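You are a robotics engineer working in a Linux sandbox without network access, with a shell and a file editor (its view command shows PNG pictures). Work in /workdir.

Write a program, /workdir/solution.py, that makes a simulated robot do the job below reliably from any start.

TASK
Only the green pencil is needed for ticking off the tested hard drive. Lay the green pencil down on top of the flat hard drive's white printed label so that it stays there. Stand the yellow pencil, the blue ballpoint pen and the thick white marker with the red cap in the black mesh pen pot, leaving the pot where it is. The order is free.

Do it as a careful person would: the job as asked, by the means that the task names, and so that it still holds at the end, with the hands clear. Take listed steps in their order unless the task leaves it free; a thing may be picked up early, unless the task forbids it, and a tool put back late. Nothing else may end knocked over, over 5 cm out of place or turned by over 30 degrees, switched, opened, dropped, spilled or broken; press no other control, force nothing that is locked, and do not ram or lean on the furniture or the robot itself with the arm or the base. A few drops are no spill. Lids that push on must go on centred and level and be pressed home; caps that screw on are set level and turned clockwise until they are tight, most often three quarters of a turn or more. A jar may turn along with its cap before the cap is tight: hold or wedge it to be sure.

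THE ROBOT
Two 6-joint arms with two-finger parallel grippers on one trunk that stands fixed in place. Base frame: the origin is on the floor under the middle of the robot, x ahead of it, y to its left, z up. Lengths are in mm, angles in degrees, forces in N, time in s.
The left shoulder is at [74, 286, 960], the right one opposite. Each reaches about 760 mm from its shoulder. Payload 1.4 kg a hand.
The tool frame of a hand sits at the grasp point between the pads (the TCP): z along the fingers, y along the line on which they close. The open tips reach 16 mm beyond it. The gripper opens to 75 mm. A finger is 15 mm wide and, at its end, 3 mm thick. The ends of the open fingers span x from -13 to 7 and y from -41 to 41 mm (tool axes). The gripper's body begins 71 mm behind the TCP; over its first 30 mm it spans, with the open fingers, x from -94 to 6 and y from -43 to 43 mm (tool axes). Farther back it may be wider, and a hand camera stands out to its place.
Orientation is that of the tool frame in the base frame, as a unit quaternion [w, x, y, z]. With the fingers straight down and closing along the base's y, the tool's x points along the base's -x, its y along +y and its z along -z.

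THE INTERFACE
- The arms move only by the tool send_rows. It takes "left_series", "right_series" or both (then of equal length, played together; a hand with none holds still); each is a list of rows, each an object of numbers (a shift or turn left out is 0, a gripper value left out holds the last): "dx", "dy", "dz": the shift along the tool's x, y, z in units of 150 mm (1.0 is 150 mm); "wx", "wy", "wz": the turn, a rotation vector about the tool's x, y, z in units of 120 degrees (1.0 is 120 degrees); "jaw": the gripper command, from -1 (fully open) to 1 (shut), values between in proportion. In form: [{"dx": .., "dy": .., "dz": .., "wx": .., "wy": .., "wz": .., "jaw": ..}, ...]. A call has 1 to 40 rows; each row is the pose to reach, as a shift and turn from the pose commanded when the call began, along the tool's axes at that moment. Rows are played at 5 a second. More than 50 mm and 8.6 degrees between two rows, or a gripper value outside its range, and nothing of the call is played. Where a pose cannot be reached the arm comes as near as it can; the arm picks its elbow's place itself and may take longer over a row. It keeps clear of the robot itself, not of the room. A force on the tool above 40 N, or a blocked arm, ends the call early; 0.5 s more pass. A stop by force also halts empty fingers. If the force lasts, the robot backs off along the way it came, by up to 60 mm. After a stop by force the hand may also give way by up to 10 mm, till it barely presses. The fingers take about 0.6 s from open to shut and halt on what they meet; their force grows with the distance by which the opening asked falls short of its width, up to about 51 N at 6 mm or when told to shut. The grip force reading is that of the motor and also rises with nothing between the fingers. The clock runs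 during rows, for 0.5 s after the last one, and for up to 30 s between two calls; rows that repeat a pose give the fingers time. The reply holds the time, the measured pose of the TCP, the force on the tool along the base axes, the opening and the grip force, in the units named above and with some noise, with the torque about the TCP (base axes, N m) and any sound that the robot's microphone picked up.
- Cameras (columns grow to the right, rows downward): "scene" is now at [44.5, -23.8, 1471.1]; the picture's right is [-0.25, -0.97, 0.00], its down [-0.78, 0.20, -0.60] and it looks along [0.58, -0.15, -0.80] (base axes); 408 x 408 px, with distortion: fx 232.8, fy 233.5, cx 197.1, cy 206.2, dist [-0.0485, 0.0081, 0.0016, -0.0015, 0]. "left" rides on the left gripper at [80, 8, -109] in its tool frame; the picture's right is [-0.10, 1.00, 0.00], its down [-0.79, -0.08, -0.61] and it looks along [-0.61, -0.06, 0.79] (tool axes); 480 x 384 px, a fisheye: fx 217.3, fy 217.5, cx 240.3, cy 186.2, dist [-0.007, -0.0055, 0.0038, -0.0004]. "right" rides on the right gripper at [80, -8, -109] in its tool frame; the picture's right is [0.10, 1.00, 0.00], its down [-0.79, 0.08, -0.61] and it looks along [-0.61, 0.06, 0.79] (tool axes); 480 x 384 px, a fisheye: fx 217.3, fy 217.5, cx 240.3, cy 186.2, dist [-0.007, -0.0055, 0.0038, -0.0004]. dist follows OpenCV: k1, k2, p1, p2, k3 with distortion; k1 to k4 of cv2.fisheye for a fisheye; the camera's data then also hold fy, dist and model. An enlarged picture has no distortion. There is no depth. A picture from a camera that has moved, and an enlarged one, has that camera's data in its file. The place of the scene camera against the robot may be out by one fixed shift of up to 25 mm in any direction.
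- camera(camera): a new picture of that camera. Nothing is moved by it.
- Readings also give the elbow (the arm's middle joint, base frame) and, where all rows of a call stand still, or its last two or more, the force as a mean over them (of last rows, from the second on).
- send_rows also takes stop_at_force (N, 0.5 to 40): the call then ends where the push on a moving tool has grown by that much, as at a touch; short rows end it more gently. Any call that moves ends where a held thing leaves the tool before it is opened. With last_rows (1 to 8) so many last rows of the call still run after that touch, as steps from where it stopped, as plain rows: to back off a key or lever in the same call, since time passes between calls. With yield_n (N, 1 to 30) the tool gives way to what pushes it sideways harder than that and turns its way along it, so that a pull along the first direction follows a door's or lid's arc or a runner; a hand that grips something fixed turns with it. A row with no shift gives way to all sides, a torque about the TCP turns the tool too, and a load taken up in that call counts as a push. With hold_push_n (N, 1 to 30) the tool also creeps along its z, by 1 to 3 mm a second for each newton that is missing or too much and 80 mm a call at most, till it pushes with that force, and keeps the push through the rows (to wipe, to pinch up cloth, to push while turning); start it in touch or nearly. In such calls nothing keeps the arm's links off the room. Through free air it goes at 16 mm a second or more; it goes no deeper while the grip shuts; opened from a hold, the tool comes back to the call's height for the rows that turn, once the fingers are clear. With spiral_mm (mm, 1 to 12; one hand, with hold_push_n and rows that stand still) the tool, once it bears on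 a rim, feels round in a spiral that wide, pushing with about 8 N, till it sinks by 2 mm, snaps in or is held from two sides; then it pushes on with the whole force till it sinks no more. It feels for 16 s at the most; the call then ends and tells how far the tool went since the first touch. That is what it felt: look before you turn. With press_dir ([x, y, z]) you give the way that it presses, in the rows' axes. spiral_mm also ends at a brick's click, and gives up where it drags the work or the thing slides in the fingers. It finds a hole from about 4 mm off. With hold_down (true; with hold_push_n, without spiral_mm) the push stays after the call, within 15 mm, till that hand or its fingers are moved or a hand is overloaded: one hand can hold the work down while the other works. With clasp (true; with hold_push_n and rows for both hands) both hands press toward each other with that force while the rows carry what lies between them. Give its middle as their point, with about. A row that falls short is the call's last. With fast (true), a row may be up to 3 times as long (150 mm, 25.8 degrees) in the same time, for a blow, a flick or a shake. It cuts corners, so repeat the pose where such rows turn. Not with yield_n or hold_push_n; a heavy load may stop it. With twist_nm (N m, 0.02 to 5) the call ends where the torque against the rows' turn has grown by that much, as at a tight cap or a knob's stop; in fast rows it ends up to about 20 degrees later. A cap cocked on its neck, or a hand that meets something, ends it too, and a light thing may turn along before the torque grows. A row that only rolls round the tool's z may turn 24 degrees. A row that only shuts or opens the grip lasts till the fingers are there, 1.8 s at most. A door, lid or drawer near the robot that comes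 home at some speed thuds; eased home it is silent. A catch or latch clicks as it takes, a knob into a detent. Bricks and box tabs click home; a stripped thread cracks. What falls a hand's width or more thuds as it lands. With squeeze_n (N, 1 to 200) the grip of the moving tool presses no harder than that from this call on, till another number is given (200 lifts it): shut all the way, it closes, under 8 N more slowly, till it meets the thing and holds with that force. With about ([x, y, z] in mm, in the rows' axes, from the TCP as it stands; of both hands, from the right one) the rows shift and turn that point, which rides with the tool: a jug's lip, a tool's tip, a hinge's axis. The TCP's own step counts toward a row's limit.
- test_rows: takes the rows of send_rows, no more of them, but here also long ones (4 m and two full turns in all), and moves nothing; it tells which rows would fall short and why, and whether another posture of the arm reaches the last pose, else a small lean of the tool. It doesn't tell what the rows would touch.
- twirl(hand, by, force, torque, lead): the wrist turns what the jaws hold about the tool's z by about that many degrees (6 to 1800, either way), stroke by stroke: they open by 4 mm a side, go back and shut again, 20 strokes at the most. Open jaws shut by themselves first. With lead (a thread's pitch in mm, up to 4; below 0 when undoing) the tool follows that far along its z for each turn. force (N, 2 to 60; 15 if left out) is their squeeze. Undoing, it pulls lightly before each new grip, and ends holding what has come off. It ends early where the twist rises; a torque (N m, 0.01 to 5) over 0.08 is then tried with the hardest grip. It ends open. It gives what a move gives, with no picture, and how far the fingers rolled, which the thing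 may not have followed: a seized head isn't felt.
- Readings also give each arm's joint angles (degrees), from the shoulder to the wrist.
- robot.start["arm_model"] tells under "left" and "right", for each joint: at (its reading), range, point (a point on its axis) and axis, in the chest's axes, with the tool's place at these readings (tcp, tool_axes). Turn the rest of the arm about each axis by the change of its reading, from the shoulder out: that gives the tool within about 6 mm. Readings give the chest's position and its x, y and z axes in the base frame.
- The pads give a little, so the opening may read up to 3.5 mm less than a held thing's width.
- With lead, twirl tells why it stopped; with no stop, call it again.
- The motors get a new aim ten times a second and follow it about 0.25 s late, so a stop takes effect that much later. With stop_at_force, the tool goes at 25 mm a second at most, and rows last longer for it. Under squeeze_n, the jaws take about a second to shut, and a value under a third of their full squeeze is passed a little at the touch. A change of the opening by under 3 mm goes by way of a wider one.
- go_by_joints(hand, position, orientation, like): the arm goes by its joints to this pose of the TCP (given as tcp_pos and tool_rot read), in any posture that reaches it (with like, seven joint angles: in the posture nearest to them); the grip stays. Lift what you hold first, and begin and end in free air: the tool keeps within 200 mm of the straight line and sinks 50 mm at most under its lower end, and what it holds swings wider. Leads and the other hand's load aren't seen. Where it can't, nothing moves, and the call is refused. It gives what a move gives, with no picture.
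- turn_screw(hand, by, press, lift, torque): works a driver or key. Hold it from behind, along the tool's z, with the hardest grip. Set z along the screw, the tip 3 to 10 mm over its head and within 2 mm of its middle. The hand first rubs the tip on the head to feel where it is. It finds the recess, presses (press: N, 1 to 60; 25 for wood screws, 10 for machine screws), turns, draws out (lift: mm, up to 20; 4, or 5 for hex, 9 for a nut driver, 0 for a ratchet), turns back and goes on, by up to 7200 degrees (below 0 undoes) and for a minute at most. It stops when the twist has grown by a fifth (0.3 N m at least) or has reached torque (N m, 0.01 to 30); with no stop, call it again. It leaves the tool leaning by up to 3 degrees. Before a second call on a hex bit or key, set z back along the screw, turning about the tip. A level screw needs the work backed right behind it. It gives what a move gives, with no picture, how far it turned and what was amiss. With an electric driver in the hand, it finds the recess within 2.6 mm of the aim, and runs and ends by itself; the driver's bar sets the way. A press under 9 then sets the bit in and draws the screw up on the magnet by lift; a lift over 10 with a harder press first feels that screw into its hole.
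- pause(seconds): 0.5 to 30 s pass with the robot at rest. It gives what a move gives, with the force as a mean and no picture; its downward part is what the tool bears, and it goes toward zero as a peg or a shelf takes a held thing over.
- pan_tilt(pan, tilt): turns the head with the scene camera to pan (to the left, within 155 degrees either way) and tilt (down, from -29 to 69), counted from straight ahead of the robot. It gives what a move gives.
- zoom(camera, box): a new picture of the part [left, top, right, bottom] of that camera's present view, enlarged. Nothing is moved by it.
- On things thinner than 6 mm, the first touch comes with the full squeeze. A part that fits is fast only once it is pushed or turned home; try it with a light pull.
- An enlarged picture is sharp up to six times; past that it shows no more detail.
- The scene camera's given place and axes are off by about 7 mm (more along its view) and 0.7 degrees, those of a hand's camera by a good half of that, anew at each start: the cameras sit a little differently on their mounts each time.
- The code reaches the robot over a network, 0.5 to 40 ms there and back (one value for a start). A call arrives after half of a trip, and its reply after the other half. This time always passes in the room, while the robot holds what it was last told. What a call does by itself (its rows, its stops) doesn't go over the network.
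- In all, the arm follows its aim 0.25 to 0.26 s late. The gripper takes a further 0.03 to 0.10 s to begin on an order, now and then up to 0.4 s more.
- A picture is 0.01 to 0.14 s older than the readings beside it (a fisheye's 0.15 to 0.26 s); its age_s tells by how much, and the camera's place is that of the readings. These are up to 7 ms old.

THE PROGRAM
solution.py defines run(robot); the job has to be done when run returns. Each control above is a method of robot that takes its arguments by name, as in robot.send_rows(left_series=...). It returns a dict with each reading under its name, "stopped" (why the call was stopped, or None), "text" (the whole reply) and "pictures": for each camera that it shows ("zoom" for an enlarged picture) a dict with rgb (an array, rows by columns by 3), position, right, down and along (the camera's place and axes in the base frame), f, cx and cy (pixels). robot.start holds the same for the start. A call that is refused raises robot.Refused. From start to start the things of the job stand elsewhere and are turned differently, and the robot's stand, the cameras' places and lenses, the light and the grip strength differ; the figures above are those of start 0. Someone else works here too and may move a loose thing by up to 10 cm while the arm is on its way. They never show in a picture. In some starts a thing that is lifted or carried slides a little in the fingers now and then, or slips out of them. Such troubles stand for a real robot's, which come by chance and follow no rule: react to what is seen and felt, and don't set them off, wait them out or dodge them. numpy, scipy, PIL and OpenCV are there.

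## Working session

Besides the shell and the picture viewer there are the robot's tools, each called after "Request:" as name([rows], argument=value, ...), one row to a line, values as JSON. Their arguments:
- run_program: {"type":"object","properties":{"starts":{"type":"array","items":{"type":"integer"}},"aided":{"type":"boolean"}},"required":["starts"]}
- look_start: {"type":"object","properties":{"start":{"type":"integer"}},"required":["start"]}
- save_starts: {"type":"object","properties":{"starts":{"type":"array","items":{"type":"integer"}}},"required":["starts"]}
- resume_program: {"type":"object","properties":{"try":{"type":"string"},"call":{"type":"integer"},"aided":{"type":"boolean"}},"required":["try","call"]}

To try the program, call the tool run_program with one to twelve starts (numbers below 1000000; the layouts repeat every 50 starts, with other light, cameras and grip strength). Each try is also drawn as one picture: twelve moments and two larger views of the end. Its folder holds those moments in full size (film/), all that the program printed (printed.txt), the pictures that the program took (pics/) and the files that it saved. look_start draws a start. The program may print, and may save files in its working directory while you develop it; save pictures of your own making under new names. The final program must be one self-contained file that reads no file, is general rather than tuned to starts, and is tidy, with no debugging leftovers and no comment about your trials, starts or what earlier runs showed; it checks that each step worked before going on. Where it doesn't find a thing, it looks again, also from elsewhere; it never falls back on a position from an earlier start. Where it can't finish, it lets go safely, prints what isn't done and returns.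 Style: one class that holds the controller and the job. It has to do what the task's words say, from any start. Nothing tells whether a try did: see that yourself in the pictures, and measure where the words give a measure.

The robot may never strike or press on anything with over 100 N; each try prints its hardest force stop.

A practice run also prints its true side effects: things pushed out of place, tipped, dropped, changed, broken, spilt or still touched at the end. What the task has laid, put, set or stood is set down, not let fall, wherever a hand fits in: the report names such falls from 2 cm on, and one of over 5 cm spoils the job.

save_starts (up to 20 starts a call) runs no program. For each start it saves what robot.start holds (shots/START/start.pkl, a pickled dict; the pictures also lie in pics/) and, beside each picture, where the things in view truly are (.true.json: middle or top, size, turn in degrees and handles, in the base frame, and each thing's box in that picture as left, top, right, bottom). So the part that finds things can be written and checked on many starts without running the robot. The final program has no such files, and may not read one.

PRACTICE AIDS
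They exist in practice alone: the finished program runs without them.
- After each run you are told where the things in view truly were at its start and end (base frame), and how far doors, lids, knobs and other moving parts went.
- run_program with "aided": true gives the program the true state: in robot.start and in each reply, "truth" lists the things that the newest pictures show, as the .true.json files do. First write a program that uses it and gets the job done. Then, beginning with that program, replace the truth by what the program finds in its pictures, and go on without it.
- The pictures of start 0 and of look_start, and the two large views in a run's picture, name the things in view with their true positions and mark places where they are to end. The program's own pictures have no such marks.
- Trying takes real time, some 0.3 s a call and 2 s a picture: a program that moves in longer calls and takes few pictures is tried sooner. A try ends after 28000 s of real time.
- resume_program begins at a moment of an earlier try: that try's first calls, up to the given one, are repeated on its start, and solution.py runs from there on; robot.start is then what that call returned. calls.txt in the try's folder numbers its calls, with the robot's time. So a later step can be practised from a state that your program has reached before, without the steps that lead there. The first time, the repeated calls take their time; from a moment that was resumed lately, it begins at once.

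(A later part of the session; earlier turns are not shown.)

```bash
cd /workdir && python dev/exp_show.py yellow 028 | head -80; cat src/40_grips.py
```

```text
10 e-1 sl3 rel-150 foot 9,2 top 27 bot764 | z934 @0 y-8 | z913 @-21 y-4 |  d SLID
10 e-1 sl8 rel160 foot 13,1 top 23 bot764 | z936 @0 y-6 | z934 @-3 y-7 | z934 @-1 y-5 d 
10 e-1 sl3 rel159 foot 13,-1 top 26 bot764 | z936 @0 y3 | z934 @6 y12 |  d 
10 e-1 sl3 rel165 foot 14,-1 top 22 bot764 | z936 @0 y4 | z934 @8 y16 | z934 @6 y9 d 
10 e-1 sl3 rel175 foot 14,-0 top 23 bot764 | z936 @0 y2 | z933 @1 y2 |  d 
10 e-1 sl8 rel-177 foot 14,-0 top 26 bot764 | z936 @0 y2 | z934 @1 y4 |  d 
25 e-1 sl3 rel131 foot 14,-1 top 26 bot764 | z936 @0 y8 | z934 @14 y29 | z934 @12 y27 dd 
10 e-1 sl3 rel-153 foot 15,-3 top 24 bot764 | z936 @0 y18 | z934 @-4 y1 |  d 
10 e-1 sl8 rel173 foot 15,-1 top 23 bot764 | z936 @0 y7 | z934 @1 y4 |  d 
10 e-1 sl8 rel-164 foot 15,1 top 25 bot764 | z936 @0 y-10 | z934 @3 y-2 |  d 
10 e-1 sl8 rel177 foot 15,-1 top 27 bot764 | z936 @0 y6 | z935 @1 y6 |  d 
10 e-1 sl8 rel-161 foot 16,-0 top 32 bot764 | z935 @0 y1 | z934 @-2 y-2 |  d 
10 e-1 sl3 rel164 foot 16,-2 top 24 bot764 | z936 @0 y22 | z934 @8 y24 |  d 
10 e-1 sl8 rel170 foot 16,1 top 26 bot764 | z936 @0 y-5 | z934 @-4 y-13 | z934 @-5 y-11 d 
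10 e-1 sl3 rel-165 foot 17,1 top 27 bot764 | z936 @0 y-4 | z935 @2 y-1 |  d 
10 e-1 sl8 rel-167 foot 17,0 top 25 bot764 | z936 @0 y-2 | z935 @5 y10 | z935 @5 y9 d 
10 e-1 sl3 rel151 foot 17,2 top 24 bot764 | z936 @0 y-19 | z936 @-2 y-17 | z972 @-7 y3 d 
25 e-1 sl3 rel133 foot 17,-2 top 26 bot764 | z936 @0 y12 | z935 @13 y33 | z934 @9 y27 -- 
25 e-1 sl3 rel-116 foot 17,-2 top 24 bot764 | z936 @0 y42 | z936 @5 y48 | z933 @22 y58 dd 
10 e-1 sl3 rel133 foot 17,-2 top 25 bot764 | z936 @0 y15 | z935 @9 y26 |  d 
10 e-1 sl8 rel-164 foot 18,-0 top 22 bot764 | z936 @0 y-2 | z935 @4 y8 |  d 
10 e-1 sl3 rel134 foot 18,-3 top 22 bot764 | z936 @0 y37 | z931 @24 y49 | z910 @24 y48 d SLID
10 e-1 sl8 rel170 foot 18,0 top 27 bot764 | z936 @0 y-2 | z935 @-6 y-12 |  d 
10 e-1 sl8 rel91 foot 18,-3 top 23 bot764 | z928 @0 y87 | z923 @11 y93 | z911 @84 y101 d SLID
10 e-1 sl8 rel20 foot 19,-1 top 31 bot764 | z936 @0 y7 | z935 @-1 y7 |  d 
10 e-1 sl3 rel-155 foot 20,-1 top 29 bot764 | z936 @0 y6 | z935 @-9 y-15 | z935 @-4 y-5 d 
10 e-1 sl8 rel44 foot 20,-2 top 31 bot764 | z936 @0 y11 | z935 @1 y11 |  d 
10 e-1 sl8 rel-164 foot 20,-2 top 26 bot764 | z936 @0 y18 | z936 @8 y26 | z909 @118 y112 d SLID
10 e-1 sl8 rel-61 foot 21,0 top 28 bot764 | z936 @0 y-0 | z936 @0 y-1 | z936 @4 y12 -- 
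25 e-1 sl8 rel118 foot 21,-3 top 24 bot764 | z936 @0 y72 | z934 @29 y75 | z911 @81 y108 -- SLID
25 e-1 sl8 rel-44 foot 21,0 top 28 bot764 | z936 @0 y2 | z936 @-0 y2 |  -- 
10 e-1 sl3 rel-7 foot 22,-2 top 30 bot764 | z936 @0 y16 | z936 @2 y19 |  d 
10 e-1 sl8 rel7 foot 23,2 top 26 bot764 | z936 @0 y-41 | z929 @115 y168 | z922 @122 y169 d SLID
10 e-1 sl3 rel25 foot 23,1 top 32 bot764 | z936 @0 y-5 | z936 @0 y-5 |  d 
10 e-1 sl8 rel8 foot 24,0 top 28 bot764 | z936 @0 y-1 | z936 @-0 y2 |  d 
10 e-1 sl8 rel-9 foot 24,-2 top 31 bot764 | z936 @0 y14 | z936 @0 y13 |  d 
10 e-1 sl8 rel-45 foot 24,-0 top 26 bot764 | z936 @0 y-32 | z936 @6 y150 | z909 @-130 y-156 d SLID
10 e-1 sl3 rel-9 foot 25,0 top 33 bot764 | z936 @0 y-3 | z936 @-1 y-15 | z936 @0 y-9 d 
10 e-1 sl8 rel-16 foot 25,2 top 30 bot764 | z936 @0 y-25 | z936 @-7 y-47 | z936 @-11 y-56 d 
25 e-1 sl8 rel-42 foot 26,-0 top 28 bot764 | z936 @0 y-25 | z922 @64 y113 | z910 @104 y125 dd SLID
10 e-1 sl3 rel34 foot 26,1 top 30 bot764 | z936 @0 y-17 | z936 @-0 y-13 | z916 @-53 y-99 d SLID
25 e-1 sl3 rel42 foot 26,-3 top 29 bot764 | z936 @0 y24 | z936 @-0 y23 | z933 @5 y18 dd 
25 e-1 sl3 rel44 foot 27,-2 top 30 bot764 | z936 @0 y42 | z936 @4 y52 | z936 @-0 y81 dd 


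# ---------------------------------------------------------------- the hand and its grips
# A grip is a dict of hand, kind, cost, and the pen's centre and direction in tool axes.


def hand_balls(opening, grip=None):
    """The hand, with the pen in it, as rows of (x, y, z, radius) in tool axes."""
    balls = [[x, y, -86, 18] for x in (-78, -44, -10) for y in (-28, 0, 28)]
    balls += [[-44, 0, -118, 32], [-44, 0, -145, 32], [15, 0, -125, 14], [48, 0, -120, 14], [*CAMERA_AT, 22]]
    for z in (13, 6, -2, -12, -24, -38, -54):
        low, high, thick = (np.interp(-z, -FINGER[:, 0], FINGER[:, k]) for k in (1, 2, 3))
        balls += [[x, side * (opening + thick) / 2, z, thick / 2]
                  for x in np.linspace(low + thick / 2, high - thick / 2, 3) for side in (-1, 1)]
    if grip is not None:
        balls += [[*point, PENS[grip["kind"]]["radius"]] for point in pen_axis(grip["kind"], grip, 9)]
    return np.array(balls)


def grips(kind, stations):
    """Grips of a lying pen with the fingertips on the ground; stations are (place, end that faces the camera)."""
    pen = PENS[kind]
    for hand, (station, end), pitch in product(OTHER, stations, (-45, -38, -30, -20, -10, 0, 10, 20, 29, 37)):
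        sin, cos = np.sin(np.radians(pitch)), np.cos(np.radians(pitch))
        x = -2 - 5 * np.clip(pitch / 15, -1, 1)
        corner = FINGER[0, 1] if pitch > 0 else FINGER[0, 2]
        point = np.array([x, 0, FINGER[0, 0] - (pen["radius"] - (x - corner) * sin) / cos])
        direction = end * np.array([cos, 0, sin])
        yield dict(hand=hand, kind=kind, point=point, end=end, cost=(pitch / 25) ** 2, direction=direction,
                   centre=point + (pen["length"] / 2 - station) * direction)


def holding_poses(grip, centres, directions, fingers):
    """Tool poses that bring the gripped pen to the given poses, with the fingers pointing the given way."""
    def frame(first, second):
        second = unit(second - (second * first).sum(-1, keepdims=True) * first)
        return np.stack([first, second, np.cross(first, second)], -1)

    axes = frame(directions, fingers) @ frame(grip["direction"], UP).T
    return centres - apply(axes, grip["centre"]), axes


def shortfall(room, wanted, least):
    """A cost that is 0 with the wanted room, 1 with the least, and endless below that."""
    return np.where(room < least, np.inf, ((wanted - room).clip(0) / (wanted - least)) ** 2)


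def pot_slots(kinds, others, front, breadth):
    """The best ways for the first of these pens to stand in the pot such that the rest find room too: offsets on the
    floor and at the rim, and costs. Others are (offsets at the SLOT_LEVELS, radius). The marker stands by itself and
    needs the most room for the fingers, so it is best at the front. The thin pens lean over till they meet the rim,
    along which they would slide or roll unless their feet are near the middle. They go in on a SLANT, which is a
    share of their lean."""
    radius, upright = PENS[kinds[0]]["radius"], kinds[0] == "marker"
    room = POT_INSIDE - radius
    if upright:
        angle, foot = combinations(np.arange(0, 360, 8), (0, 8, 14, 19))
        top = rest = foot + 2
        cost = 4 * (0.6 - level(angle)[:, :2] @ front).clip(0) ** 3
    else:
        angle, foot, top = combinations(np.arange(0, 360, 6), (3, 6, 9, 12, 15), room - np.array([6, 9, 12]))
        rest = np.full(len(top), room)
        cost = ((room - top) / 12) ** 2 + 2 * shortfall(top - foot, 16, 7.5)
        cost += (12 if kinds[0] == "blue" else 1) * (foot / (room - foot)) ** 2
    foot, top, rest = (offset[:, None] * level(angle)[:, :2] for offset in (foot, top, rest))
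    way_in, let_go, resting = (foot[:, None] + SLOT_LEVELS * lean[:, None]
                               for lean in (SLANT * (top - foot), top - foot, rest - foot))
    for line, other_radius in others:
        for own in (way_in, let_go, resting):
            gap = np.linalg.norm(own - line, axis=-1).min(-1) - radius - other_radius
            cost = cost + (1 + 0.8 * radius) * ((11 - gap).clip(0) / 11) ** 2 + 10 * (-gap).clip(0)
    best = np.argsort(cost)[:breadth]
    if kinds[1:]:
        cost[best] += [pot_slots(kinds[1:], [*others, (resting[i], radius)], front, 3)[2].min() for i in best]
    return foot[best], top[best], cost[best]


def distance_to(obstacles, points):
    """Distance from points to the nearest obstacle, given as (tree of points, radius), up to about 100 mm."""
    return np.min([tree.query(points, distance_upper_bound=radius + 100)[0] - radius for tree, radius in obstacles],
                  axis=0).clip(max=100)


def screened(eyes, points, centres, radii):
    """For each eye, the share of the points that balls hide from it."""
    rays, offsets = points - eyes[..., None, :], centres - eyes[..., None, :]
    along = (unit(rays) @ np.swapaxes(offsets, -1, -2)).clip(0)
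    in_line = (offsets ** 2).sum(-1)[..., None, :] - along ** 2 < radii ** 2
    return (in_line & (along < np.linalg.norm(rays, axis=-1, keepdims=True))).any(-1).mean(-1)


def between(start, goal, share):
    """The pose a share of the straight way from one pose to another."""
    return start[0] + share * (goal[0] - start[0]), turn(share * rotvec(goal[1] @ start[1].T)) @ start[1]
```

```bash
cd /workdir && cat src/00_head.py; cat src/50_job.py | head -420
```

```text
"""Stands three pens in the mesh pot and lays the green pencil on the hard drive's label."""

from collections import Counter
from contextlib import suppress
from functools import cache
from itertools import product

import cv2
import numpy as np
from scipy import ndimage
from scipy.optimize import least_squares
from scipy.spatial import cKDTree
from scipy.spatial.transform import Rotation

UP = np.array([0.0, 0.0, 1.0])

# The arms. Joints: base turn, shoulder, elbow, wrist pitch, wrist yaw, roll.
ARM_BASE = {"left": np.array([60.0, 300.0, 960.0]), "right": np.array([60.0, -300.0, 960.0])}
SHOULDER, UPPER_ARM, FOREARM, WRIST_LINK, LONGEST_SPAN = 20.0, 264.0, 252.2, 74.0, 507.0
FOREARM_BEND = np.radians(13.76)
WRIST_TO_TCP = np.array([44.0, 0.0, 166.3])
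JOINT_RANGE = np.array([[-140, 140], [-88, 118], [30, 175], [-88, 88], [-88, 88], [-118, 118]], float)
ARM_BALLS = np.array([45, 35, 42, 35, 35, 35, 45.0])
NEAREST_X = 260.0
OTHER = {"left": "right", "right": "left"}

# The bench, as deep as the arms can work on it, and the map: a top view of it at 1 mm a pixel.
BENCH_Z, WORK_DEPTH = 760.0, 350.0
MAP_CORNER, MAP_SIZE = np.array([280.0, -600.0]), (650, 1220)
FIELD_OF_VIEW = 60.0
GRAZING = 2.6

# The hand, in tool axes. A finger's outline is given as (z, least x, greatest x, thickness).
TIP_CORNER = np.array([5.5, 1.8, 16.0])
FINGER = np.array([[16, -10, 6, 3], [0, -16, 7, 7], [-20, -30, 7, 13], [-40, -52, 7, 20], [-62, -92, 7, 28]], float)
CAMERA_AT = np.array([80.0, 0.0, -109.0])
FULL_OPENING, SQUEEZE = 75.0, 25.0
LAYING_ROLLS = (0, -5, 5, -10, 10, -15, 15)

# The pens: length, radius, where they are gripped to be stood up, and their coloured parts as
# (from, to, radius, colour, weight), the main part first. Places count from the rear end.
PENCIL_PAINT = (23, 158)
PENCIL_ENDS = [(0, 10.5, 3.8, "light", 0.15), (0, 10.5, 3.8, "red", 0.1), (158, 167, 2.5, "light", 0.05)]
PENS = {
    "marker": dict(name="white marker", length=135, radius=9.0, grips=(17, 118), parts=[
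        (88, 135, 9.5, "red", 0.45), (8, 86, 9.0, "white", 0.4), (0, 8, 9.0, "red", 0.15)]),
    "blue": dict(name="blue ballpoint pen", length=142, radius=5.0, grips=(14, 115), parts=[
        (9, 92, 5.0, "blue", 0.75), (94, 130, 4.8, "outline", 0.2), (1, 8, 2.2, "light", 0.05)]),
    "yellow": dict(name="yellow pencil", length=172, radius=3.8, grips=(15, 147), parts=[
        (*PENCIL_PAINT, 3.8, "yellow", 0.7), *PENCIL_ENDS]),
    "green": dict(name="green pencil", length=172, radius=3.8, parts=[
        (*PENCIL_PAINT, 3.8, "green", 0.7), *PENCIL_ENDS]),
    "red": dict(name="red ballpoint pen", length=142, radius=5.0, parts=[(9, 92, 5.0, "red", 1.0)]),
    "black": dict(name="black ballpoint pen", length=142, radius=5.0, parts=[
        (10, 124, 5.0, "outline", 0.45), (10, 124, 5.0, "dark", 0.45), (1, 8, 2.2, "light", 0.1)]),
}

# The pot and the drive.
POT_FLOOR, POT_RIM, POT_INSIDE, POT_OUTSIDE = BENCH_Z + 4, BENCH_Z + 98, 37.0, 41.0
POT_RINGS = ((39.5, BENCH_Z + 95), (40.5, BENCH_Z + 6))
SLOT_LEVELS, SLANT = np.linspace(0.14, 1.45, 9)[:, None], 0.6
DRIVE_TOP, DRIVE_SIZE, LABEL_SIZE = BENCH_Z + 9.5, np.array([112.0, 72.0]), np.array([79.5, 62.5])

# The job: these go into the pot, the one that is gripped highest last. The pens that are in it get a wider berth.
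FOR_THE_POT = ("blue", "marker", "yellow")
JOB = (*FOR_THE_POT, "green")
BERTH = {"red": 4.0, "black": 5.0}


class PenTidier:
    """The controller and the job. Poses are (TCP, tool axes) in the map's frame, unless said to be as read."""

    def __init__(self, robot):
        self.robot, self.now = robot, robot.start
        self.aim = {hand: self.reading(hand) for hand in OTHER}
        self.error = {hand: (np.zeros(3), np.eye(3)) for hand in OTHER}
        self.mount = {hand: np.zeros(3) for hand in OTHER}
        self.held = dict.fromkeys(OTHER)
        self.placed = set()
        self.scene, self.scene_lift, self.map, self.bench, self.edge = None, 0.0, None, None, None
        self.pot, self.pot_seen, self.pot_checked = None, False, False
        self.label, self.lying, self.standing, self.clutter = None, {}, {}, np.zeros((0, 3))
        self.tries, self.grips_tried = Counter(), Counter()
        self.random = np.random.default_rng(0)

    # ------------------------------------------------------------ where the arms are

    def reading(self, hand):
        w, x, y, z = self.now[hand + "_tool_rot"]
        return np.array(self.now[hand + "_tcp_pos"], float), Rotation.from_quat([x, y, z, w]).as_matrix()

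    def pose(self, hand):
        (tcp, axes), (shift, spin) = self.reading(hand), self.error[hand]
        return tcp + shift, spin @ axes

    def as_read(self, hand, tcp, axes):
        shift, spin = self.error[hand]
        return tcp - shift, spin.T @ axes

    def opening(self, hand):
        return self.now[hand + "_gripper_width"]

    def reach_cost(self, hand, tcp, axes):
        return 4 * shortfall(inverse(hand, *self.as_read(hand, tcp, axes))[1], 12, 2.5)

    def body(self, hand, tcp, axes, balls):
        """Centres and radii of the balls of a hand and its arm."""
        q, _ = inverse(hand, *self.as_read(hand, tcp, axes))
        elbow, knuckle, wrist, yaw_axis = forward(hand, q)[2]
        arm = [wrist, wrist - 45 * yaw_axis] + [knuckle + k * (elbow - knuckle) for k in np.linspace(0, 1, 5)]
        centres = [tcp[..., None, :] + apply(axes[..., None, :, :], balls[:, :3]),
                   np.stack(arm, -2) + self.error[hand][0]]
        return np.concatenate(centres, -2), np.concatenate([balls[:, 3], ARM_BALLS])

    def present_body(self, hand):
        return self.body(hand, *self.pose(hand), hand_balls(self.opening(hand)))

    def obstacles(self, hand, but=(), other_poses=()):
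        """What a hand has to keep clear of, but for the things named; the other arm counts where it is and will be."""
        other = OTHER[hand]
        groups = [(self.clutter, 6.0)]
        for pose in [self.pose(other), *other_poses]:
            centres, radii = self.body(other, *pose, hand_balls(self.opening(other), self.held[other]))
            groups += [(centres[radii < 30], 35.0), (centres[radii >= 30], 60.0)]
        groups += [(pen_axis(kind, pen, 3)[2:-2], PENS[kind]["radius"] + BERTH.get(kind, 0))
                   for kind, pen in {**self.lying, **self.standing}.items() if kind not in but]
        if self.pot is not None:
            angle, height = combinations(np.arange(0, 360, 6), np.arange(0, POT_RIM - BENCH_Z - 1, 6))
            groups.append((self.pot + 39 * level(angle) + height[:, None] * UP, 3.0))
        if self.label is not None and "drive" not in but:
            groups.append((drive_points(self.label, DRIVE_TOP - 3), 3.0))
        radii = sorted({radius for points, radius in groups if len(points)})
        return [(cKDTree(np.concatenate([points for points, r in groups if r == radius])), radius) for radius in radii]

    def clearance(self, hand, tcp, axes, balls, obstacles, landing=False):
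        """The least gap between the arm and the obstacles or the bench. In a landing, the fingers may meet the bench,
        and the thicker parts need more room, as the hand sways."""
        centres, radii = self.body(hand, tcp, axes, balls)
        to_things = distance_to(obstacles, centres) - 8 * (landing & (radii > 6))
        to_bench = centres[..., 2] - BENCH_Z + 50 * (landing & (radii < 12))
        return (np.minimum(to_things, to_bench) - radii).min(-1)

    # ------------------------------------------------------------ moving

    def send(self, hand, poses, opening=None, **options):
        """Plays poses as the motors read them."""
        jaw = {} if opening is None else {"jaw": float(1 - 2 * opening / FULL_OPENING)}
        poses = [within_reach(hand, *pose) for pose in poses]
        for first in range(0, len(poses), 40):
            tcp, axes = self.aim[hand]
            steps = [np.concatenate([axes.T @ (p - tcp) / 150, rotvec(axes.T @ a) / 120]).tolist()
                     for p, a in poses[first:first + 40]]
            rows = [dict(zip(("dx", "dy", "dz", "wx", "wy", "wz"), step), **jaw) for step in steps]
            self.now = self.robot.send_rows(**{hand + "_series": rows}, **options)
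            self.aim[hand] = self.reading(hand) if self.now["stopped"] else poses[first:first + 40][-1]
            self.check_grips()
            if self.now["stopped"]:
                raise RuntimeError(self.now["stopped"])

    def check_grips(self):
        for hand, grip in self.held.items():
            if grip is not None and self.opening(hand) < 2:
                self.held[hand], self.pot_checked = None, False
                raise RuntimeError(f"the {hand} hand has lost the {PENS[grip['kind']]['name']}")

    def set_opening(self, hand, opening):
        self.send(hand, [self.aim[hand]] * 3, opening, squeeze_n=SQUEEZE)

    def slide(self, hand, goal, step=12.0):
        """Goes straight to a pose, keeping the lead that the command has over the lagging arm."""
        aim, here, goal = self.aim[hand], self.reading(hand), self.as_read(hand, *goal)
        end = aim[0] + goal[0] - here[0], goal[1] @ here[1].T @ aim[1]
        count = int(max(np.linalg.norm(end[0] - aim[0]) / step, np.linalg.norm(rotvec(end[1] @ aim[1].T)) / 3)) + 1
        self.send(hand, [between(aim, end, min(k / count, 1)) for k in range(1, count + 2)])

    def shift(self, hand, by, step=12.0):
        tcp, axes = self.pose(hand)
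        self.slide(hand, (tcp + by, axes), step)

    def route(self, hand, goal):
        """Joint angles along a clear way to a pose: straight in the joints, or by one or two places between."""
        start, end = inverse(hand, *self.aim[hand])[0], inverse(hand, *self.as_read(hand, *goal))[0]
        balls, obstacles = hand_balls(self.opening(hand), self.held[hand]), self.obstacles(hand)
        shift, spin = self.error[hand]
        for count, spread in ((1, 0), (60, 10), (200, 25)):
            corners = start + np.array([0, 0.3, 0.7, 1])[:, None] * (end - start) + np.zeros((count, 4, 6))
            detour = self.random.normal(0, spread, (count, 1, 6)) + self.random.normal(0, spread / 2, (count, 2, 6))
            corners[:, 1:3] = (corners[:, 1:3] + detour - [0, spread / 2, 0, 0, 0, 0]).clip(*(JOINT_RANGE + [2, -2]).T)
            share = np.linspace(0, 1, 11)[:, None]
            q = (corners[:, :-1, None] * (1 - share) + corners[:, 1:, None] * share).reshape(count, -1, 6)
            tcp, axes, _ = forward(hand, q)
            gaps = self.clearance(hand, tcp + shift, spin @ axes, balls, obstacles)
            from_ends = np.linalg.norm(tcp[:, :, None] - tcp[:1, None, [0, -1]], axis=-1)
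            wanted = (gaps[:1, None, [0, -1]] - 3 + from_ends / 4).min(-1).clip(max=35)
            lack = (wanted - gaps).clip(0).max(-1) + (NEAREST_X - tcp[..., 0]).clip(0).max(-1) * (self.map is not None)
            cost = 10 * lack + np.linalg.norm(np.diff(corners, axis=1), axis=-1).sum(-1)
            if self.held[hand] is not None:
                cost += 2 * (self.edge[0] + 30 - tcp[..., 0]).clip(0).mean(-1)
            if lack[cost.argmin()] < (12 if spread == 25 else 3):
                return corners[cost.argmin()]
        return None

    def travel(self, hand, goals, opening=None):
        """Goes to the first of the poses to which there is a clear way."""
        corners = next((way for goal in goals if (way := self.route(hand, goal)) is not None), None)
        if corners is None:
            raise RuntimeError(f"no clear way for the {hand} arm")
        way = np.concatenate([np.linspace(a, b, 120) for a, b in zip(corners, corners[1:])])
        tcp, axes, _ = forward(hand, ndimage.uniform_filter1d(np.pad(way, ((20, 20), (0, 0)), "edge"), 31, axis=0))
        turns = np.linalg.norm(rotvec(axes[1:] @ axes[:-1].transpose(0, 2, 1)), axis=1)
        pace = 1.0 if self.held[hand] is None else 0.75
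        rows = np.cumsum(np.maximum(np.linalg.norm(np.diff(tcp, axis=0), axis=1) / 38, turns / 6.8) / pace)
        share = np.linspace(0, 1, int(rows[-1] * 1.15) + 3)[1:]
        picks = np.searchsorted(rows, rows[-1] * (0.75 * share + 0.25 * share ** 2 * (3 - 2 * share)))
        picks = [*np.minimum(picks + 1, len(tcp) - 1), -1]
        self.send(hand, [(tcp[i], axes[i]) for i in picks], opening)

    def park(self, hand):
        """Raises a hand out of the scene camera's view of the bench, with its fingertips before the wall."""
        side = np.sign(ARM_BASE[hand][1])
        (shift, spin), tcp = self.error[hand], np.array([470, 450 * side, 1170])
        if np.linalg.norm(self.reading(hand)[0] - tcp) > 30:
            opening = FULL_OPENING if self.held[hand] is None else None
            self.travel(hand, [(tcp + shift, spin @ tool_axes(np.array(15 * side), np.array(100)))], opening)

    def come_down(self, hand, goal, heights, way=UP):
        """Goes to the given heights over a pose in turn, along a way that may slant."""
        for height in heights:
            self.slide(hand, (goal[0] + height * way, goal[1]))
            if self.reading(hand)[0][2] - self.aim[hand][0][2] > 17:
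                raise RuntimeError(f"something is in the way of the {hand} hand")

    def touch_down(self, hand, goal, heights, way=UP):
        """Comes down, at last in small steps, till the hand stalls for longer than friction makes it; then eases off.
        A stall high over the goal has to last longer."""
        self.come_down(hand, goal, heights, way)
        height, missed = self.pose(hand)[0][2] - goal[0][2], 0.0
        while missed < 4 + np.clip(height - 5, 0, 5):
            if height < -20:
                raise RuntimeError(f"the {hand} hand met nothing to set down on")
            self.shift(hand, -2.5 * (way if height > 0 else UP))
            before, height = height, self.pose(hand)[0][2] - goal[0][2]
            missed = missed + 2.5 - (before - height) if before - height < 0.9 else 0.0
        self.shift(hand, (missed - 1) * UP)

    # ------------------------------------------------------------ looking

    def scene_view(self, box):
        view = as_view(self.robot.zoom(camera="scene", box=[float(v) for v in box])["pictures"]["zoom"])
        return dict(view, position=view["position"] + self.scene_lift * UP)

    def hand_view(self, hand, box=None):
        if box is None:
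            view = as_view(self.robot.camera(camera=hand)["pictures"][hand])
        else:
            view = as_view(self.robot.zoom(camera=hand, box=[float(v) for v in box])["pictures"]["zoom"])
        return dict(view, position=view["position"] + view["axes"] @ self.mount[hand])

    def on_map(self, hand, view):
        shift, spin = self.error[hand]
        return moved(view, self.reading(hand)[0], np.concatenate([rotvec(spin), shift]))

    def measure_mount(self, hand):
        """Finds where the hand's camera truly sits from where it shows the fingertips."""
        view, (tcp, axes) = self.hand_view(hand, [155, 85, 325, 255]), self.reading(hand)
        tips = tcp + (TIP_CORNER + [0, self.opening(hand) / 2, 0]) * [[1, -1, 1], [1, 1, 1]] @ axes.T
        pixels = [finger_tip(view, guess) for guess in project(view, tips)]
        if all(pixel is not None for pixel in pixels):
            self.mount[hand] = least_squares(
                lambda x: (project(dict(view, position=view["position"] + view["axes"] @ x), tips) - pixels).ravel(),
                np.zeros(3), bounds=(-16, 16)).x

    def look(self, hand):
        """A picture of the hand's camera, fitted to the map by the bench's grain, which tells where the hand is.
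        None if it does not fit."""
        raw = self.hand_view(hand)
        hidden = own_hand_mask(raw, *self.reading(hand), self.opening(hand))
        for doubt in (16, 90) if hand in self.placed else (90,):
            change = register(self.on_map(hand, raw), hidden, self.bench, self.pose(hand)[0], doubt)
            if change is not None:
                shift, spin = self.error[hand]
                self.error[hand] = shift + change[3:], turn(change[:3]) @ spin
                self.placed.add(hand)
                return self.on_map(hand, raw)
        return None

    def look_from_higher(self, hand):
        """A second look; where that does not fit the map either, the hand is taken to be off as it was before."""
        tcp, axes = self.pose(hand)
        self.shift(hand, 65 * UP)
        view = self.look(hand) or self.on_map(hand, self.hand_view(hand))
        self.come_down(hand, (tcp, axes), [30, 0])
        return view

    def survey(self):
        """Maps the bench with the arms out of view and finds the things on it."""
        for hand in sorted(OTHER, key=lambda hand: -self.pose(hand)[0][2]):
            self.park(hand)
        self.now = self.robot.pan_tilt(pan=0, tilt=52)
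        scene = as_view(self.robot.camera(camera="scene")["pictures"]["scene"])
        self.scene = dict(scene, position=scene["position"] + self.scene_lift * UP)
        tiles = [self.scene_view(box) for box in tile_boxes(self.scene)]
        if self.map is None:
            for hand in OTHER:
                self.measure_mount(hand)
            self.scene_lift = (scene["position"][2] - BENCH_Z) * (1 / map_scale(top_view(tiles)) - 1)
            for view in [self.scene, *tiles]:
                view["position"] = view["position"] + self.scene_lift * UP
        self.map = top_view(tiles)
        self.bench = grain(log_grey(self.map), self.map["rgb"].max(-1) > 0)
        self.edge = find_front_edge(self.map)
        self.pot_seen = self.note_pot([self.map])
        self.label, self.lying = None, {}
        self.note_things(self.map)

    def missing(self):
        """The names of the things that are still needed but not found."""
        at_hand = [*self.lying, *self.standing, *(grip["kind"] for grip in self.held.values() if grip)]
        return ([kind for kind in JOB if kind not in at_hand] + ["pot"] * (not self.pot_seen)
                + ["label"] * (self.label is None))

    def note_things(self, view):
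        """Seeks the label and the lying pens in a view, as far as they are not found yet."""
        self.label = self.label or find_label(view)
        for kind in JOB:
            if kind in self.missing():
                self.note_lying_pen(view, kind)
        self.clutter = find_clutter(self.map, self.outlines(), self.edge)

    def outlines(self):
        """For each known thing, points that span it."""
        outlines = [np.concatenate([pen_axis(kind, pen, 40) + PENS[kind]["radius"] * level(angle)
                                    for angle in range(0, 360, 45)])
                    for kind, pen in {**self.lying, **self.standing}.items()]
        if self.pot is not None:
            outlines.append(self.pot_space(146))
        if self.label is not None:
            outlines.append(np.concatenate([drive_points(self.label, z) for z in (BENCH_Z, DRIVE_TOP)]))
        return outlines

    def pot_space(self, height):
        angle, z = combinations(np.arange(0, 360, 20), (0, height))
        return self.pot + POT_OUTSIDE * level(angle) + z[:, None] * UP

    def note_pot(self, views):
        """Whether the views show the pot. If it has been moved, the pens in it go along and have to be checked."""
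        pot, score = find_pot(views)
        if score > 0.33 and (self.pot is None or np.linalg.norm(pot - self.pot) > 3):
            for pen in self.standing.values():
                pen["centre"] = pen["centre"] + pot - self.pot
            self.pot, self.pot_checked = pot, False
        return score > 0.33

    def from_pot(self, kind, pen):
        return np.inf if self.pot is None else np.linalg.norm((pen_axis(kind, pen) - self.pot)[:, :2], axis=1).min()

    def note_lying_pen(self, view, kind):
        """Seeks a lying pen. One that stands in the pot looks much like one that lies right behind it."""
        pen = find_lying_pen(view, kind, self.edge[0] + WORK_DEPTH)
        if pen is None or self.from_pot(kind, pen) < POT_INSIDE:
            return
        if self.label is not None:
            eye = view["position"]
            raised = on_plane(eye, pen["centre"] - eye, DRIVE_TOP + PENS[kind]["radius"])
            if (np.abs(on_label(self.label, raised)) < DRIVE_SIZE / 2).all():
                pen = settle_lying_pen(view, kind, raised, bearing(pen["direction"]))
        self.lying[kind] = pen

    def viewpoints(self, hand, points, eyes, other_poses):
        """Poses from which a hand sees the points, past the other arm and from another side than the eyes; the best
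        comes first."""
        middle = points.mean(0) * [1, 1, 0]
        azimuth, glance, distance, height, tilt = combinations(
            np.arange(-150, 151, 10), (-24, 0, 24), np.arange(180, 521, 30), np.arange(990, 1151, 40),
            np.arange(10, 61, 10))
        eye = middle - distance[:, None] * level(azimuth) + height[:, None] * UP
        axes = tool_axes(azimuth + glance, tilt)
        tcp = eye - axes @ CAMERA_AT
        cost = self.reach_cost(hand, tcp, axes) + shortfall(tcp[:, 0], NEAREST_X + 40, NEAREST_X + 15)
        cost += np.hypot(distance, height - points[:, 2].mean()) / 70 + (glance / 30) ** 2
        cost += self.random.uniform(0, 0.6, len(cost))
        for other in eyes:
            cost += 8 * (level(azimuth) @ level(bearing(middle - other))) ** 6
        tcp, axes, eye, cost = (values[np.isfinite(cost)] for values in (tcp, axes, eye, cost))
        rays = (points - eye[:, None]) @ axes
        rise = np.degrees(np.arctan2(-rays[..., 0], rays[..., 2]))
        cost += 3 * shortfall(rise.min(-1), 12, -6) + 3 * shortfall(-rise.max(-1), -46, -60)
        tcp, axes, eye, rays, cost = (values[np.argsort(cost)[:1400]] for values in (tcp, axes, eye, rays, cost))
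        balls = hand_balls(FULL_OPENING)
        cost += 5 * shortfall(self.clearance(hand, tcp, axes, balls, self.obstacles(hand, (), other_poses)), 60, 25)
        cost += 20 * screened(eye, points, *self.present_body(OTHER[hand]))
        fingers = balls[balls[:, 3] < 14]
        cost += 20 * screened(CAMERA_AT, CAMERA_AT + rays, fingers[:, :3], fingers[:, 3] + 4)
        return [(tcp[i], axes[i]) for i in np.argsort(cost)[:40:5] if np.isfinite(cost[i])]

    def watch(self, hand, points, eyes, other_poses=()):
        """A look of a hand at the points, or None."""
        poses = self.viewpoints(hand, points, eyes, other_poses)
        if not poses:
            return None
        self.travel(hand, poses, FULL_OPENING)
        return self.look(hand)

    def pot_views(self, points, other_poses=()):
        """Enlarged views of points at the pot from different sides: the scene camera's, unless an arm hides them, and
        at least two of the free hands. Views that do not show the pot in its place are left out."""
        views = []
        if sum(screened(self.scene["position"], points, *self.present_body(hand)) for hand in OTHER) < 0.3:
            views += aimed_at_pot(self.scene_view(zoom_box(self.scene, points)), self.pot)
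        eyes, wanted = [view["position"] for view in views], len(views) + 2
        for hand in (self.free_hands() * 5)[:5]:
            view = self.watch(hand, points, eyes, other_poses)
            eyes.append(self.pose(hand)[0] + self.pose(hand)[1] @ CAMERA_AT)
            if view is not None:
                views += aimed_at_pot(self.on_map(hand, self.hand_view(hand, zoom_box(view, points))), self.pot)
            if len(views) >= wanted and parallax(views, self.pot) > 0.55:
                break
        if len(views) < 2:
            raise RuntimeError("the pot does not show where it was")
        return views

    def free_hands(self):
        return [hand for hand in OTHER if self.held[hand] is None]

    def check_pot(self):
        """Finds which pens stand in the pot, and how. The black one hardly shows among the others: it is kept."""
        views = self.pot_views(self.pot_space(175))
        kinds = [kind for kind in FOR_THE_POT if kind in self.standing or kind in self.missing()
                 or kind in self.lying and self.from_pot(kind, self.lying[kind]) < 2 * POT_OUTSIDE]
        for kind in ["red", *kinds]:
            before = self.standing.pop(kind, None)
            pen = find_standing_pen(views, kind, self.pot, self.standing)
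            if before and pen_score(views, kind, before["centre"], before["direction"]) > pen["score"] - 0.1:
                pen = dict(before, score=pen["score"])
            if pen["score"] > (0.25 if before else 0.33):
                self.standing[kind] = pen
                self.lying.pop(kind, None)
        if "black" not in self.standing:
            self.standing["black"] = find_leaning_pen(views, "black", self.pot, self.standing)
        self.pot_checked = True

    def search(self):
        """Seeks what is missing on the map and then with the hands' cameras, which see behind things."""
        self.note_things(self.map)
        for hand, y in product(self.free_hands(), (380, 200, 20)):
            if self.missing():
                middle = np.array([self.edge[0] + 170, y * np.sign(ARM_BASE[hand][1]), BENCH_Z])
                self.park(OTHER[hand])
                view = self.watch(hand, middle + 80 * level(np.arange(0, 360, 90)), [self.scene["position"]])
                if view is not None:
                    self.pot_seen = self.pot_seen or self.note_pot([view])
                    self.note_things(view)

    # ------------------------------------------------------------ planning

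    def landing_costs(self, grip, centres, directions, rolls):
        """For each pose of a lying pen and each roll about it: the tool's pose and the cost of reaching it."""
        directions, rolls = np.broadcast_arrays(directions[:, None], np.array(rolls, float)[:, None])
        tcp, axes = holding_poses(grip, centres[:, None], directions, turn((directions * rolls).reshape(-1, 3)).reshape(
            *rolls.shape, 3) @ -UP)
        cost = np.maximum(self.reach_cost(grip["hand"], tcp, axes), self.reach_cost(grip["hand"], tcp + 75 * UP, axes))
        return tcp, axes, cost + (rolls[..., 0] / (3.5 + PENS[grip["kind"]]["radius"])) ** 2

    def best_landing(self, grip, centres, directions, extra, rolls, obstacles):
        """The best of the ways to have the gripped pen lie at one of the poses: (cost, tool pose)."""
        tcp, axes, cost = self.landing_costs(grip, centres, directions, rolls)
        cost = cost + np.reshape(extra, (-1, 1))
        best = np.unravel_index(np.argsort(cost, axis=None)[:min(40, max(np.isfinite(cost).sum(), 1))], cost.shape)
        tcp, axes, cost = tcp[best], axes[best], cost[best]
        balls = hand_balls(2 * PENS[grip["kind"]]["radius"] + 16)
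        gaps = [self.clearance(grip["hand"], tcp + rise * UP, axes, balls, obstacles, True) for rise in (0, 35, 70)]
        cost = cost + 8 * shortfall(np.min(gaps, 0), 16, 0)
        i = cost.argmin()
        return cost[i], (tcp[i], axes[i])

    def around_pen(self, hand, kind):
        """What a hand has to keep clear of as it picks a pen, which may lie on the drive."""
        return self.obstacles(hand, [kind, "drive"] if self.lying[kind]["centre"][2] > DRIVE_TOP else [kind])

    def best_pick(self, grip, obstacles):
        pen = self.lying[grip["kind"]]
        return self.best_landing(grip, pen["centre"][None], pen["direction"][None], grip["cost"],
                                 (0, -4, 4, -8, 8, -12, 12, -16, 16), obstacles)

    def slots_for(self, kind):
        """Ways for the pen to stand in the pot: centres, ways up and costs."""
        others = []
```

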